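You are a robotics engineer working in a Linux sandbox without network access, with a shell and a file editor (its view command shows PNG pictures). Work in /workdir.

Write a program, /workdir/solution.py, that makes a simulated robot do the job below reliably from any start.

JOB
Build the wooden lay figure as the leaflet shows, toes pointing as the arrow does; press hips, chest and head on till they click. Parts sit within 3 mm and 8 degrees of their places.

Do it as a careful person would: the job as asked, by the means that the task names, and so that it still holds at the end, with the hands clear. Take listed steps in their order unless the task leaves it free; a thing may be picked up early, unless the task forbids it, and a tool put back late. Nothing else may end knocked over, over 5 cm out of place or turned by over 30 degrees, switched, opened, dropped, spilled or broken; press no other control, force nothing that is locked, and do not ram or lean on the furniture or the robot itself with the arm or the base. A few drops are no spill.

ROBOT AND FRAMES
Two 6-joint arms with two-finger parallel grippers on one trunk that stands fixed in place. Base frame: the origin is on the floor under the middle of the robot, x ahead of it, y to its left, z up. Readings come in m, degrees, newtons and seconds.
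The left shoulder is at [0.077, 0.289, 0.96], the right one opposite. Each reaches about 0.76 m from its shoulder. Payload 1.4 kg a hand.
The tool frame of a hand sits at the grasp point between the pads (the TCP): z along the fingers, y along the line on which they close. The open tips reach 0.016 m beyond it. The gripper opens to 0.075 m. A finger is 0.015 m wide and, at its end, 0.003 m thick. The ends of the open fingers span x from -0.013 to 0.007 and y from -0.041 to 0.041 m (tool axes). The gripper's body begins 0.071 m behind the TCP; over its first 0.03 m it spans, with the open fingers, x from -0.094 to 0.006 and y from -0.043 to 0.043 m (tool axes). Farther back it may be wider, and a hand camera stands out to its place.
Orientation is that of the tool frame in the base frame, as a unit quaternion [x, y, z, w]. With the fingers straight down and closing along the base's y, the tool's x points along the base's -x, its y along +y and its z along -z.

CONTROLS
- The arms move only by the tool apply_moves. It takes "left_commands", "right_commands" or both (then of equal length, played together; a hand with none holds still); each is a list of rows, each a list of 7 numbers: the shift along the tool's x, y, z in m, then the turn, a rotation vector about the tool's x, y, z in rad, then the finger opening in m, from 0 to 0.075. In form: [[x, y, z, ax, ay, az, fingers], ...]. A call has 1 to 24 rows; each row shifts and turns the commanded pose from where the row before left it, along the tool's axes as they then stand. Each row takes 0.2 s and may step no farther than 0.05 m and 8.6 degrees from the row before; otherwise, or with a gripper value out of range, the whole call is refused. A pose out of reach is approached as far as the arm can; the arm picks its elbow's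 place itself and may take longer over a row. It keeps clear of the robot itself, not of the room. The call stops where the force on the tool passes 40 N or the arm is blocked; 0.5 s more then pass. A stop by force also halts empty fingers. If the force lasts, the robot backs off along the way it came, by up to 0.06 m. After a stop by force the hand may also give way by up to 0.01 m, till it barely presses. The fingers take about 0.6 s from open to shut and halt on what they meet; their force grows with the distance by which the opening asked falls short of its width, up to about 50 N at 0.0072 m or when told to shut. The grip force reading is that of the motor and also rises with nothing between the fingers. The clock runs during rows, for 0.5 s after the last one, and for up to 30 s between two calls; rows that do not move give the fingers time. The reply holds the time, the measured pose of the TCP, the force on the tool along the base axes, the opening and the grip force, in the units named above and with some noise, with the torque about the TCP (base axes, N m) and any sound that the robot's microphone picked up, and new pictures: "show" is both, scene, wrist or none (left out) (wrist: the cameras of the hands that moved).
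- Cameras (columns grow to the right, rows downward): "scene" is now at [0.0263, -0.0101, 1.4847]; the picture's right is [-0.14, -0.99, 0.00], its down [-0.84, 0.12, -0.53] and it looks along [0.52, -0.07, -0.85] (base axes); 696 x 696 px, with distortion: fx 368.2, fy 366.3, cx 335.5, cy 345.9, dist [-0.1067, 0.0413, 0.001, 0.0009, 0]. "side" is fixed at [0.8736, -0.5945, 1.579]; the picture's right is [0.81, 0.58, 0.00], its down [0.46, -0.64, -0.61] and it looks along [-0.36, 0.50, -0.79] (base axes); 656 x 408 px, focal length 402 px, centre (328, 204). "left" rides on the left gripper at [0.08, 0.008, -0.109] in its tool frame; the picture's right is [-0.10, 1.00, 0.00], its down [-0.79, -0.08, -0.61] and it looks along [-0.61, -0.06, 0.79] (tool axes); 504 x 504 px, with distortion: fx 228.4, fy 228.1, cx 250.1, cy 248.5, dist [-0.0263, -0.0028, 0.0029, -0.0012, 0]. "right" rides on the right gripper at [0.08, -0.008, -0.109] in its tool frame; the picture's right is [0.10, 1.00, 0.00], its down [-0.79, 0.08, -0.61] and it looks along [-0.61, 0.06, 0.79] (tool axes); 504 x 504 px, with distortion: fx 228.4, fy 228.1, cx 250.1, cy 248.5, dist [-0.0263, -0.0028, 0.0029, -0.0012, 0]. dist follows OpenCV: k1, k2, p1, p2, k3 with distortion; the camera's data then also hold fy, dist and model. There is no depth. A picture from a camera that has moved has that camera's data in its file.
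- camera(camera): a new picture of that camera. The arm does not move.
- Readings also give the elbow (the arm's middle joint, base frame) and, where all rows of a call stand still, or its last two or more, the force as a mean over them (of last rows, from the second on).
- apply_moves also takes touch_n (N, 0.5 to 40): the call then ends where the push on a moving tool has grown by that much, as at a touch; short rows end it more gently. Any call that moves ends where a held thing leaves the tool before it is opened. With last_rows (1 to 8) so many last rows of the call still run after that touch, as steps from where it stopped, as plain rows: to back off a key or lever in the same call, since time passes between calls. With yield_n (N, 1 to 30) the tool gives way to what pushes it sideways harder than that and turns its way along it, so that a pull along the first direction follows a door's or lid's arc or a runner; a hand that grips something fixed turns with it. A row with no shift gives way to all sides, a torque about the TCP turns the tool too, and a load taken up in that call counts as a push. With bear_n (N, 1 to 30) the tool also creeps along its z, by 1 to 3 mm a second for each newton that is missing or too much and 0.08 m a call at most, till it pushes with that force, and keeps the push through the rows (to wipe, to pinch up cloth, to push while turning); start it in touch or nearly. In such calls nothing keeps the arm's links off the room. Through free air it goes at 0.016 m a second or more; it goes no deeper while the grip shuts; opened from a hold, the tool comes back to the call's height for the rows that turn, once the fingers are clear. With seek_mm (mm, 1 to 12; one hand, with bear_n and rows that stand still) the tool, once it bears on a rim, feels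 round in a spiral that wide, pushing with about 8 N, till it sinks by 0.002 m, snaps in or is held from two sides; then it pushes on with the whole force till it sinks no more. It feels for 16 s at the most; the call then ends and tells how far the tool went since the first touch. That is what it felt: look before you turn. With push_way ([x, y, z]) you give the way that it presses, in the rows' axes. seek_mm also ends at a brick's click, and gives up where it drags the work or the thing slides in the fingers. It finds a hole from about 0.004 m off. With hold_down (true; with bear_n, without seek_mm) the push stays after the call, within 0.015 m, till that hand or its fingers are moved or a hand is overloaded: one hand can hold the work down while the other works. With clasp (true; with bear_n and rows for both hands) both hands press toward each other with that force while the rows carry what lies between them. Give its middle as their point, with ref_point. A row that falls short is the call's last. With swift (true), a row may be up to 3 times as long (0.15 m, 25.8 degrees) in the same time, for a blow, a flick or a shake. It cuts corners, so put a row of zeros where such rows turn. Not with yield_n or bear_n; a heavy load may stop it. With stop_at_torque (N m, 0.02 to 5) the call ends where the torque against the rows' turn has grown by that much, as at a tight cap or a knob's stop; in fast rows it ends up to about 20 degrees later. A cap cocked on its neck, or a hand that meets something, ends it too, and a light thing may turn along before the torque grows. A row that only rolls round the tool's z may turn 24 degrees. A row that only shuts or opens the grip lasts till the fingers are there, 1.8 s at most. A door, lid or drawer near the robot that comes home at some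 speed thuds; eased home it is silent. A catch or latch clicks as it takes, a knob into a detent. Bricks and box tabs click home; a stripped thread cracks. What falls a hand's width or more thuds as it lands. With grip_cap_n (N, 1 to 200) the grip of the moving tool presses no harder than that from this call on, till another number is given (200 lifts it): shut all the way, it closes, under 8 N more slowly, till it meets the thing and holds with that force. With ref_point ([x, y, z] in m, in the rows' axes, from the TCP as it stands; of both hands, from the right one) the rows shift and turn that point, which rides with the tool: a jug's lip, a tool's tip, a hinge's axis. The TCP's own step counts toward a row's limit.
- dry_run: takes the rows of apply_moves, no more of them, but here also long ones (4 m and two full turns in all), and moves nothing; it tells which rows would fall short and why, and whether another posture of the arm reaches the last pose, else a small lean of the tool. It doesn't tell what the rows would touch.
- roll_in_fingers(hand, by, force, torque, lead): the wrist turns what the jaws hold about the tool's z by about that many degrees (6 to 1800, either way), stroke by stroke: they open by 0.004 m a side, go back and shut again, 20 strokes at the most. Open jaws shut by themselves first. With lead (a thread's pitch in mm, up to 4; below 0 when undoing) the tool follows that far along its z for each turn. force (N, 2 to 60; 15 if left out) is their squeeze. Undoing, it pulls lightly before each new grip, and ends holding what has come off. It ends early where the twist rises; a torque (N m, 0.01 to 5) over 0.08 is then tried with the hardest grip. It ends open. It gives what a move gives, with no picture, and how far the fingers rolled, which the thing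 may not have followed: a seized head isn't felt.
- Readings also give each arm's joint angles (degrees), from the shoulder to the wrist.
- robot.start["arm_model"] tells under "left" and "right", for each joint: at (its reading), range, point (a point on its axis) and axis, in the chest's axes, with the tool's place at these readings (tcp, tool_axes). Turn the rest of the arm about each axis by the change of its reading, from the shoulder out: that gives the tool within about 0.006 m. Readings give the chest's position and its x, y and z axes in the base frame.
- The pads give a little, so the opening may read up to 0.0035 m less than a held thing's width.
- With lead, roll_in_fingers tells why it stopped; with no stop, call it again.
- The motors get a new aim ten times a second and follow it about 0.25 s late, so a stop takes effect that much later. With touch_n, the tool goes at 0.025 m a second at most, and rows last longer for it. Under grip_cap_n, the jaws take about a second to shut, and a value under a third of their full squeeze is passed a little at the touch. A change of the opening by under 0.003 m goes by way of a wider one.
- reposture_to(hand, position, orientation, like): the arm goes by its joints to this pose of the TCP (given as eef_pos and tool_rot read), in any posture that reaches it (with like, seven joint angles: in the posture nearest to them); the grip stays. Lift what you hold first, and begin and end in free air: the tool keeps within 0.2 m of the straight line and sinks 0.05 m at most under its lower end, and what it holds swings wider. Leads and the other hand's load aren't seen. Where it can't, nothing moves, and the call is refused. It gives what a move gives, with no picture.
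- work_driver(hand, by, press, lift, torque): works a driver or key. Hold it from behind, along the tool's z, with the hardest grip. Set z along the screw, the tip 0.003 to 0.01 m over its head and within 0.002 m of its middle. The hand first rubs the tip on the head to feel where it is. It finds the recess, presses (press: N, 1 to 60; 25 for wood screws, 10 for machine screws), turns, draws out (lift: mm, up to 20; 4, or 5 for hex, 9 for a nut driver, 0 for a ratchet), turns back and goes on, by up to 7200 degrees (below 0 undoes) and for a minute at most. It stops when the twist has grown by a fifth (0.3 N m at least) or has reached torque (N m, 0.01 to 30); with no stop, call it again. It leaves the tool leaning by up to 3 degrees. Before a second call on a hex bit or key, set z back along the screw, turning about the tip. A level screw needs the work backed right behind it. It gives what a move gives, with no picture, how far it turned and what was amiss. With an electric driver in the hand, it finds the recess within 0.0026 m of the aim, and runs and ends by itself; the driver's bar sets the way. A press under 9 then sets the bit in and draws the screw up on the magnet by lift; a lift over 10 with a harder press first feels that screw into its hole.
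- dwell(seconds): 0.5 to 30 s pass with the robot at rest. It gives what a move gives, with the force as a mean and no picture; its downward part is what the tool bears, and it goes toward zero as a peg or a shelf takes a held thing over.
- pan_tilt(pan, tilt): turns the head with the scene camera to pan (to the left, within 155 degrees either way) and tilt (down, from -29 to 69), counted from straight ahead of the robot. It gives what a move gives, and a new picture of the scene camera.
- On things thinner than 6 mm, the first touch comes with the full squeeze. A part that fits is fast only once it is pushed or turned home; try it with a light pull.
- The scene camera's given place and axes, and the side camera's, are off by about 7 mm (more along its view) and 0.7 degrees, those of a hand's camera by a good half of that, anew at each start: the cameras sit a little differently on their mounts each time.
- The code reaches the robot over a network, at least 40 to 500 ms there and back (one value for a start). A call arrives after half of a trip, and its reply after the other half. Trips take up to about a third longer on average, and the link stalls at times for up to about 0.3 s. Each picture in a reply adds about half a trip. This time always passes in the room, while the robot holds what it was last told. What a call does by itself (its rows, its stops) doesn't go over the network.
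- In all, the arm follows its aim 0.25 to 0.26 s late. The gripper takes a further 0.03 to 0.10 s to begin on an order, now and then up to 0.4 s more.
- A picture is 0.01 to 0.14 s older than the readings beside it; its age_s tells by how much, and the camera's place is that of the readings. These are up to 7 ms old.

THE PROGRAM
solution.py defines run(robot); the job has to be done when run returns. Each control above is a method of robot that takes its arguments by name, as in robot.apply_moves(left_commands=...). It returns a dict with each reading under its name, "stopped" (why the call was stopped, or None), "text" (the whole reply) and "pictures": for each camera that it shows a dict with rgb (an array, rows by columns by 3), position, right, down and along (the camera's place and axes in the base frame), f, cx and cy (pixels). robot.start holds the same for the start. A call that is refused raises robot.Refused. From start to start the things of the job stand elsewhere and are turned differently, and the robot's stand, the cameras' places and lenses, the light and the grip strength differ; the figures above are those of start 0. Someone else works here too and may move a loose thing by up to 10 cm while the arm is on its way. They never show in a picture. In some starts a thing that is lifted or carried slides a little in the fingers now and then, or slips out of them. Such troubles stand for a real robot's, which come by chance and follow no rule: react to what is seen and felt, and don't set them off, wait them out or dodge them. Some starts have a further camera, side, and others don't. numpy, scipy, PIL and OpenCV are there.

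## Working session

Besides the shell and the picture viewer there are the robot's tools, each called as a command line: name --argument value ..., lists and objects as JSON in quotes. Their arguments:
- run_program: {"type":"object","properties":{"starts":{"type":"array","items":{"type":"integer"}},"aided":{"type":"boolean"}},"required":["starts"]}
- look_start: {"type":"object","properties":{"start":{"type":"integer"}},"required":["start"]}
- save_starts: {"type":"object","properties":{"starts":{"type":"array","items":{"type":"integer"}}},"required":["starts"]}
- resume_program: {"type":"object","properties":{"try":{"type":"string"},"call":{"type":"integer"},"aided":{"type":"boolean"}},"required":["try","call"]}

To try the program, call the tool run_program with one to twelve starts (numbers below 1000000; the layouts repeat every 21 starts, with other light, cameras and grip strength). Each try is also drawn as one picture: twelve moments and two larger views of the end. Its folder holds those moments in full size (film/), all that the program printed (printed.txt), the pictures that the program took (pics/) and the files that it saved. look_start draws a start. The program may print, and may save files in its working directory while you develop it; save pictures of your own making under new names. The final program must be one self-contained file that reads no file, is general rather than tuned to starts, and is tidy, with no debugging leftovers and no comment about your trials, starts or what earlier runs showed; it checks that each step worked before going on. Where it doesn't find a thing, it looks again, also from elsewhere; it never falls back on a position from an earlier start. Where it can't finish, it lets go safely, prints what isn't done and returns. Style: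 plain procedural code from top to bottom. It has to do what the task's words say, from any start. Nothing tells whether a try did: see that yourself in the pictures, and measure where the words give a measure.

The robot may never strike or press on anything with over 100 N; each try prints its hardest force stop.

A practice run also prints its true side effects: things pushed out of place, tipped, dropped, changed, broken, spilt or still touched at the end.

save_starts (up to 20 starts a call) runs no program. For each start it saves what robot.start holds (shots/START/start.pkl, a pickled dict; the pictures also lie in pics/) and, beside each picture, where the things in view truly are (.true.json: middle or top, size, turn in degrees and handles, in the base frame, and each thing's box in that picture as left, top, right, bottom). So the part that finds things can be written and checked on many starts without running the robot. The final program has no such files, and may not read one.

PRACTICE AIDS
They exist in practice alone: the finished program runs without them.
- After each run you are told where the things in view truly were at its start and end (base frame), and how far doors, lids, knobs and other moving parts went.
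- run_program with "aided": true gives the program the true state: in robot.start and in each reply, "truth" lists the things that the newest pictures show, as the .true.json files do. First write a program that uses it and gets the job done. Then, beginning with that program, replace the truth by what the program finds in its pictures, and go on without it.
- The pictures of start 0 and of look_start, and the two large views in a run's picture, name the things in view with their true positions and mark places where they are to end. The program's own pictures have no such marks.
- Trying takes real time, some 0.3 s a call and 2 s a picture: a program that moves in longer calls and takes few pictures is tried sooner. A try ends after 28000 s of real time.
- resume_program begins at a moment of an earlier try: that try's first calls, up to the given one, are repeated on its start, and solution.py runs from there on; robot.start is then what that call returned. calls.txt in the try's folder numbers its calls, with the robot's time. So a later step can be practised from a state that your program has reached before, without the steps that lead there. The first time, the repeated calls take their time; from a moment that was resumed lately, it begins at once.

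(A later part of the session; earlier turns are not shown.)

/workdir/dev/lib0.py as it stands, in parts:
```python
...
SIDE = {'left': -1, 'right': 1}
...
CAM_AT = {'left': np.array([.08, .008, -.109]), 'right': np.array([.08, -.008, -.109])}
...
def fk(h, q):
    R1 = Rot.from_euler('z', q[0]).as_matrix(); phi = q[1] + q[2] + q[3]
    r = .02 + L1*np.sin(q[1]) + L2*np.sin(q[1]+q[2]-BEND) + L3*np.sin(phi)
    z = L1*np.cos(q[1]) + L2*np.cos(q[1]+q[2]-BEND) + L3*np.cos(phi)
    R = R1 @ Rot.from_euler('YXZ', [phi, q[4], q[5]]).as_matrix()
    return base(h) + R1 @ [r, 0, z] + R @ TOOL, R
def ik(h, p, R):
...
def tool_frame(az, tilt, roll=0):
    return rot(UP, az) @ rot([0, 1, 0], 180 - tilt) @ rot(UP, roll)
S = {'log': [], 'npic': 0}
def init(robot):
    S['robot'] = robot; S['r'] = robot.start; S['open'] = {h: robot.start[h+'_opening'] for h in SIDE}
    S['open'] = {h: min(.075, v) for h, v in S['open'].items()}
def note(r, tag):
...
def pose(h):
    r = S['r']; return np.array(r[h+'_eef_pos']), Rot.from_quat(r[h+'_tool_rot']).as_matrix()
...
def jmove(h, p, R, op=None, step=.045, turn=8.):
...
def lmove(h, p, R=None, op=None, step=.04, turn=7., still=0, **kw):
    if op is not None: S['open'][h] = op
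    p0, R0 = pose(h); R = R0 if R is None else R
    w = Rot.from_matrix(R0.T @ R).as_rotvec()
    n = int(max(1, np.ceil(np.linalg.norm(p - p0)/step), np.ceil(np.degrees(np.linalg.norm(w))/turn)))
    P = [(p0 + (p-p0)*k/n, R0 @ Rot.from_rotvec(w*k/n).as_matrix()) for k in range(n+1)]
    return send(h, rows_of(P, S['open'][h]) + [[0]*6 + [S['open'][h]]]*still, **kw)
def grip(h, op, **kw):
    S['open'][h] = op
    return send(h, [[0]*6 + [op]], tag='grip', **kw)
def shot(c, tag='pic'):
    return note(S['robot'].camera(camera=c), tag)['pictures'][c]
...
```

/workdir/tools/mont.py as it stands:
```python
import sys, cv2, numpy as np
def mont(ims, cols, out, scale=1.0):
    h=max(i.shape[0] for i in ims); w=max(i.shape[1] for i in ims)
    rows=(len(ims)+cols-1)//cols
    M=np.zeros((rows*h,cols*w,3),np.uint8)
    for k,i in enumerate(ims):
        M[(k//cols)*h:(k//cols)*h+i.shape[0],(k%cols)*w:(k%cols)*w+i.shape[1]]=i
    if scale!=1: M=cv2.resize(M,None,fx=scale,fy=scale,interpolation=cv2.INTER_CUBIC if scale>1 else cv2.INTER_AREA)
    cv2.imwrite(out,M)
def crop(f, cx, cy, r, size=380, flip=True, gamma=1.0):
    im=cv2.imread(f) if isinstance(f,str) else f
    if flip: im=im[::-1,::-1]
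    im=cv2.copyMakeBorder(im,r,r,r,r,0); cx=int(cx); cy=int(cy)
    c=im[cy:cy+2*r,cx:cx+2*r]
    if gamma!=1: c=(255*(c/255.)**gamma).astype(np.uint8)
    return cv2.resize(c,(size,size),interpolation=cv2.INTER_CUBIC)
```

View /workdir/view/a.png

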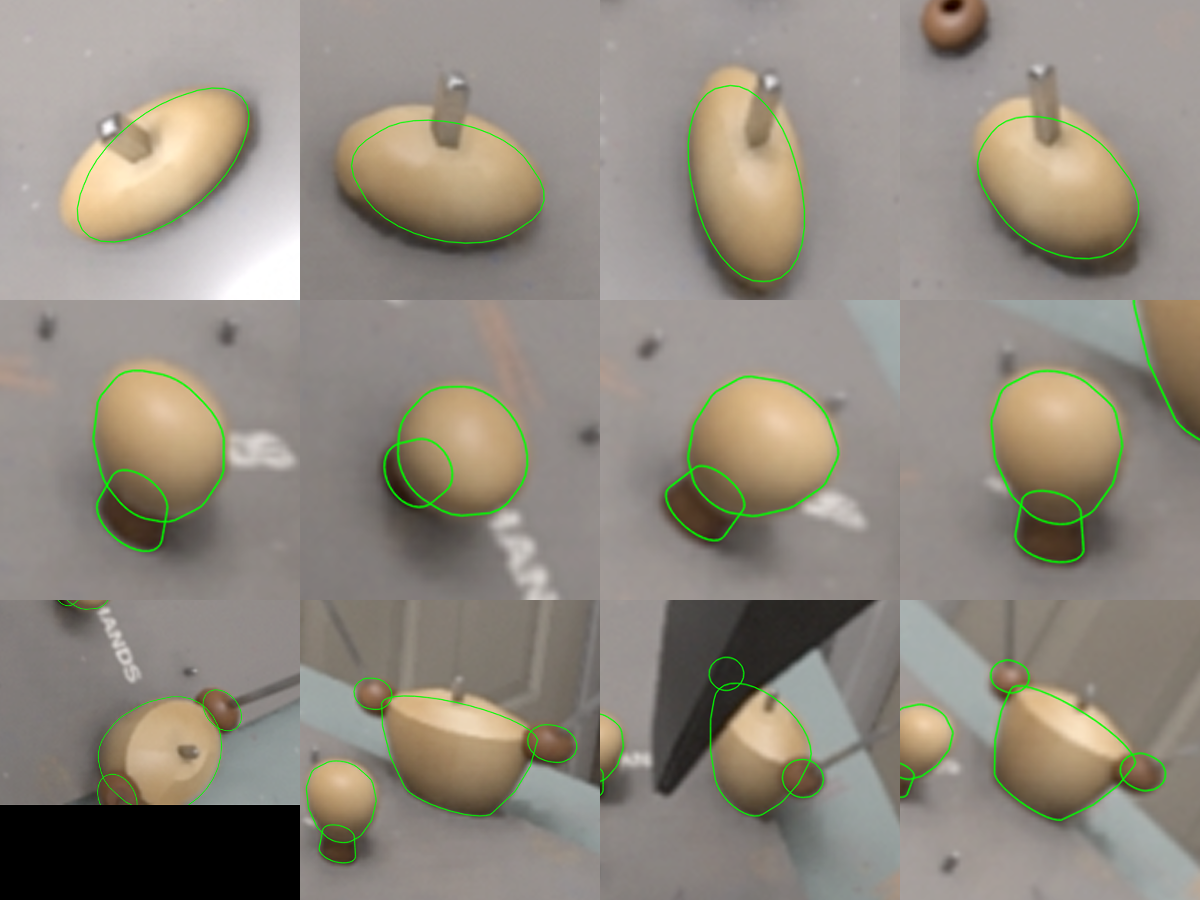

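```bash
cd /workdir; cat >> dev/lib0.py <<'E'
# dev-only: calibration of start 0
OFF = {'left': np.array([.0076,.0232,-.0146,.0353,.0036,.061]), 'right': np.array([.0005,-.0036,.015,-.0378,-.0038,.018])}
def to_read(h, p, R):
    q = ik(h, np.asarray(p), R)
    if q is None: print('no ik', h, p); return None
    return fk(h, q - OFF[h])
def true_pose(h):
    q = ik(h, *pose(h)); return fk(h, q + OFF[h])
def tj(h, p, R, op=None):
    t = to_read(h, p, R)
    return t and jmove(h, *t, op)
def tl(h, p, R, op=None, tol=.0012, n=3, **kw):
    t = to_read(h, p, R)
    if not t: return None
    for k in range(n):
        r = lmove(h, *t, op, **kw)
        if r['stopped'] or np.linalg.norm(pose(h)[0] - t[0]) < tol: break
    return r
E
cat > solution.py <<'E'
import sys; sys.path.insert(0,'/workdir/dev')
from lib0 import *
np.set_printoptions(precision=4, suppress=True)
PARK={h:(np.array([.25,-.45*SIDE[h],.98]),tool_frame(-35*SIDE[h],0)) for h in SIDE}
JOBS={'right':[('upper',(.402,-.265,.739+.018),0,25,.009),('knee',(.388,-.069,.739+.0075),50,25,.011),('fore',(.412,-.099,.739+.02),35,25,.009),('hips',(.4408,-.1856,.739+.014),4+90-90,25,.008),('waist',(.474,-.109,.739+.0075),60,25,.011),('head',(.5395,-.4216,.739+.03),0,30,.006),('chest',(.5414,-.4957,.739+.025),14.6,45,.0),('hand',(.734,-.27,.739+.017),0,52,.009)],
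      'left':[('thigh',(.462,.282,.739+.035),0,30,.007),('shin',(.455,.082,.739+.033),-40,30,.007),('foot',(.448,.022,.739+.007),-47,15,.011)]}
def run(robot):
    init(robot); note(robot.start,'start')
    for h in SIDE: jmove(h,*PARK[h])
    for h in ('right','left'):
        o='left' if h=='right' else 'right'; s=SIDE[h]
        D=np.array([.38,-.05*s,1.02])
        jmove(h,np.array([.36,-.3*s,1.0]),tool_frame(0,30))
        Ro=tool_frame(-90*s,78); co=D+[0,.105*s,.005]
        tj(o,co-Ro@CAM_AT[o],Ro)
        for name,c,az,t,d in JOBS[h]:
            if name=='hips': az=4
            R=tool_frame(az,t); p=np.array(c)-d*R[:,2]
            if name=='hips': w=.075
            elif name=='chest': w=.06
            else: w=.045
            if name=='hips': R=tool_frame(94,10); p=np.array(c)-d*R[:,2]; w=.06
            up=np.array([0,0,.06]) if name!='chest' else -.07*R[:,2]
            tj(h,p+up+[0,0,.08],R,w); tl(h,p+up,R,n=2); shot(h,name+'_pre')
            tl(h,p,R,step=.02); shot(h,name+'_at')
            r=grip(h,0.); r=grip(h,0.); print(name,r[h+'_opening'],r[h+'_finger_force'],true_pose(h)[0]-p); shot(h,name+'_shut')
            tl(h,p+[0,0,.1],R,n=1)
            tj(h,D+[0,-.1*s,0],tool_frame(0,40))
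            for k,Rd in enumerate([tool_frame(0,35),tool_frame(45*s,60),tool_frame(40*s,85,-80*s)]):
                if name=='chest' and k==2: Rd=tool_frame(30*s,85,-80*s)
                if tj(h,D-(0 if name!='chest' else np.array([0,.04*s,0]))-d*Rd[:,2],Rd): shot(o,name+'_show')
            shot(h,name+'_held'); print('  ',S['r'][h+'_opening'])
            tj(h,D+[0,-.1*s,0],tool_frame(0,40))
            tj(h,p+[0,0,.1],R); tl(h,p+[0,0,.001],R,step=.02,n=2); grip(h,w); tl(h,p+up,R,n=1); tl(h,p+up+[0,0,.08],R,n=1)
        jmove(h,*PARK[h]); jmove(o,np.array([.36,.3*s,1.0]),tool_frame(0,30)); jmove(o,*PARK[o])
if __name__=='__main__':
    for h in ('right','left'):
        o='left' if h=='right' else 'right'; s=SIDE[h]; D=np.array([.38,-.05*s,1.02])
        Ro=tool_frame(-90*s,78); co=D+[0,.105*s,.005]; print(ik(o,co-Ro@CAM_AT[o],Ro))
        for Rd in [tool_frame(0,35),tool_frame(45*s,60),tool_frame(40*s,85,-80*s)]: print(ik(h,D,Rd),Rd[:,0])
        for name,c,az,t,d in JOBS[h]:
            R=tool_frame(az,t) if name!='hips' else tool_frame(94,10); p=np.array(c)-d*R[:,2]; print(name,[ik(h,p+[0,0,z],R) is not None for z in (0,.06,.14)])
E
python3 solution.py
```

```text
[-0.6027  0.1523  1.8055 -0.0283  0.937   0.2934]
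[0.7647 0.2192 1.4736 0.981  0.4083 0.6661] [-0.8192  0.     -0.5736]
[ 0.611  -0.18    2.155   0.126  -0.1508 -0.0879] [-0.3536 -0.3536 -0.866 ]
[ 0.8182 -0.1305  2.6989 -0.9097  0.1196 -1.3857] [ 0.6214 -0.7641 -0.173 ]
upper [True, True, True]
knee [True, True, True]
fore [True, True, True]
hips [True, True, True]
waist [True, True, True]
head [True, True, True]
chest [True, True, True]
hand [True, True, True]
[ 0.6027  0.1523  1.8055 -0.0283 -0.937  -0.2934]
[-0.7647  0.2192  1.4736  0.981  -0.4083 -0.6661] [-0.8192  0.     -0.5736]
[-0.611  -0.18    2.155   0.126   0.1508  0.0879] [-0.3536  0.3536 -0.866 ]
[-0.8182 -0.1305  2.6989 -0.9097 -0.1196  1.3857] [ 0.6214  0.7641 -0.173 ]
thigh [True, True, True]
shin [True, True, True]
foot [True, True, True]
```

```bash
cd /workdir; sed -i "s/85,-80\*s)/85,80*s)/g; s/(.5414,-.4957,.739+.025),14.6,45,.0)/(.5414,-.4957,.739+.018),-75.4,42,.010)/; s/elif name=='chest': w=.06/elif name=='chest': w=.075/; s/up=np.array(\[0,0,.06\]) if name!='chest' else -.07\*R\[:,2\]/up=np.array([0,0,.06]) if name!='chest' else np.array([-.012,.045,.04])/" solution.py; python3 solution.py | grep -v '^\['
```

```text
upper [True, True, True]
knee [True, True, True]
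fore [True, True, True]
hips [True, True, True]
waist [True, True, True]
head [True, True, True]
chest [True, True, True]
hand [True, True, True]
thigh [True, True, True]
shin [True, True, True]
foot [True, True, True]
```

run_program --starts '[0]' --aided true

```text
start 0: the program ran to its end; ended at 357 s after 306 calls; force stops 2, the hardest at 40 N; side effects: lf chest on the floor; picture: runs/005_start0/film.png
truly, at the start (base frame, m): figure stand middle [0.558, 0.063, 0.82], turned 174.0 degrees; waist ball middle [0.474, -0.109, 0.746], turned 147.0 degrees; wooden foot middle [0.448, 0.022, 0.745], turned -137.0 degrees; wooden shin middle [0.455, 0.082, 0.763], turned 85.0 degrees; knee ball middle [0.453, -0.067, 0.746], turned 142.0 degrees; wooden thigh middle [0.462, 0.282, 0.766], turned -128.0 degrees; wooden upper arm middle [0.402, -0.265, 0.76], turned 102.0 degrees; wooden forearm middle [0.68, -0.273, 0.756], turned 101.0 degrees; wooden hand middle [0.734, -0.27, 0.753], turned -39.0 degrees; wooden foot middle [0.625, -0.253, 0.745], turned -4.0 degrees; wooden shin middle [0.697, -0.132, 0.763], turned 93.0 degrees; knee ball middle [0.388, -0.069, 0.746], turned 2.0 degrees; wooden thigh middle [0.468, 0.19, 0.766], turned 153.0 degrees; wooden upper arm middle [0.405, -0.353, 0.76], turned 118.0 degrees; wooden forearm middle [0.412, -0.099, 0.756], turned 77.0 degrees; wooden hand middle [0.754, -0.302, 0.753], turned 118.0 degrees
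truly, at the end (base frame, m): figure stand middle [0.558, 0.063, 0.82], turned 174.0 degrees; waist ball middle [0.472, -0.109, 0.746], turned 147.0 degrees; wooden foot middle [0.448, 0.022, 0.745], turned -137.0 degrees; wooden shin middle [0.458, 0.083, 0.763], turned 72.0 degrees; knee ball middle [0.453, -0.067, 0.746], turned 142.0 degrees; wooden thigh middle [0.464, 0.28, 0.766], turned -125.0 degrees; wooden upper arm middle [0.402, -0.268, 0.76], turned 104.0 degrees; wooden forearm middle [0.68, -0.273, 0.756], turned 101.0 degrees; wooden hand middle [0.791, -0.289, 0.745], turned -54.0 degrees; wooden foot middle [0.625, -0.253, 0.745], turned -4.0 degrees; wooden shin middle [0.697, -0.132, 0.763], turned 93.0 degrees; knee ball middle [0.388, -0.069, 0.746], turned 2.0 degrees; wooden thigh middle [0.468, 0.19, 0.766], turned 153.0 degrees; wooden upper arm middle [0.405, -0.353, 0.76], turned 118.0 degrees; wooden forearm middle [0.412, -0.099, 0.756], turned 77.0 degrees; wooden hand middle [0.754, -0.302, 0.753], turned 118.0 degrees
upper 0.0145 49.4 [-0.0008 -0.0006 -0.0011]
   0.0144
knee 0.0 38.7 [ 0.0144 -0.0491  0.1435]
   0.0
fore 0.0 38.4 [-0.0198 -0.0096  0.1812]
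   0.0
hips 0.0319 49.8 [ 0.0002  0.0002 -0.0011]
   0.0319
waist 0.0252 49.9 [-0.0003  0.0008 -0.0003]
stopped mv stopped in row 4 (left hand): the force on the tool passed its limit at 40 N (the readings are from after the stop); the commanded pose is now the measured one
   0.0252
head 0.0254 50.4 [-0.0011 -0.0001 -0.0025]
   0.0254
chest 0.0 37.9 [0.0008 0.0003 0.    ]
   0.0
hand 0.0 38.2 [-0.      0.0012 -0.0022]
   0.0
thigh 0.0203 50.2 [ 0.0005  0.0012 -0.001 ]
stopped mv stopped in row 7 (right hand): the force on the tool passed its limit at 40 N (the readings are from after the stop) (hand on the other arm); the commanded pose is now the measured one
   0.0203
shin 0.0148 50.1 [ 0.0006 -0.0001 -0.0008]
   0.0148
foot 0.0 34.7 [0.0063 0.0225 0.1525]
   0.0
```

```bash
cd /workdir; cat runs/005*/printed.txt; python3 -c "
import sys,glob; sys.path.insert(0,'tools')
from mont import *
f=sorted(glob.glob('runs/005_start0/p0*_show.png'))
mont([crop(x,252,380,110,330,gamma=.7) for x in f],6,'view/a.png')
f=sorted(glob.glob('runs/005_start0/p0*_at.png')+glob.glob('runs/005_start0/p0*_shut.png')+glob.glob('runs/005_start0/p0*_held.png'))
mont([crop(x,252,262,75,300,gamma=.7) for x in f],6,'view/b.png')
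"
```

```text
upper 0.0145 49.4 [-0.0008 -0.0006 -0.0011]
   0.0144
knee 0.0 38.7 [ 0.0144 -0.0491  0.1435]
   0.0
fore 0.0 38.4 [-0.0198 -0.0096  0.1812]
   0.0
hips 0.0319 49.8 [ 0.0002  0.0002 -0.0011]
   0.0319
waist 0.0252 49.9 [-0.0003  0.0008 -0.0003]
stopped mv stopped in row 4 (left hand): the force on the tool passed its limit at 40 N (the readings are from after the stop); the commanded pose is now the measured one
   0.0252
head 0.0254 50.4 [-0.0011 -0.0001 -0.0025]
   0.0254
chest 0.0 37.9 [0.0008 0.0003 0.    ]
   0.0
hand 0.0 38.2 [-0.      0.0012 -0.0022]
   0.0
thigh 0.0203 50.2 [ 0.0005  0.0012 -0.001 ]
stopped mv stopped in row 7 (right hand): the force on the tool passed its limit at 40 N (the readings are from after the stop) (hand on the other arm); the commanded pose is now the measured one
   0.0203
shin 0.0148 50.1 [ 0.0006 -0.0001 -0.0008]
   0.0148
foot 0.0 34.7 [0.0063 0.0225 0.1525]
   0.0
```

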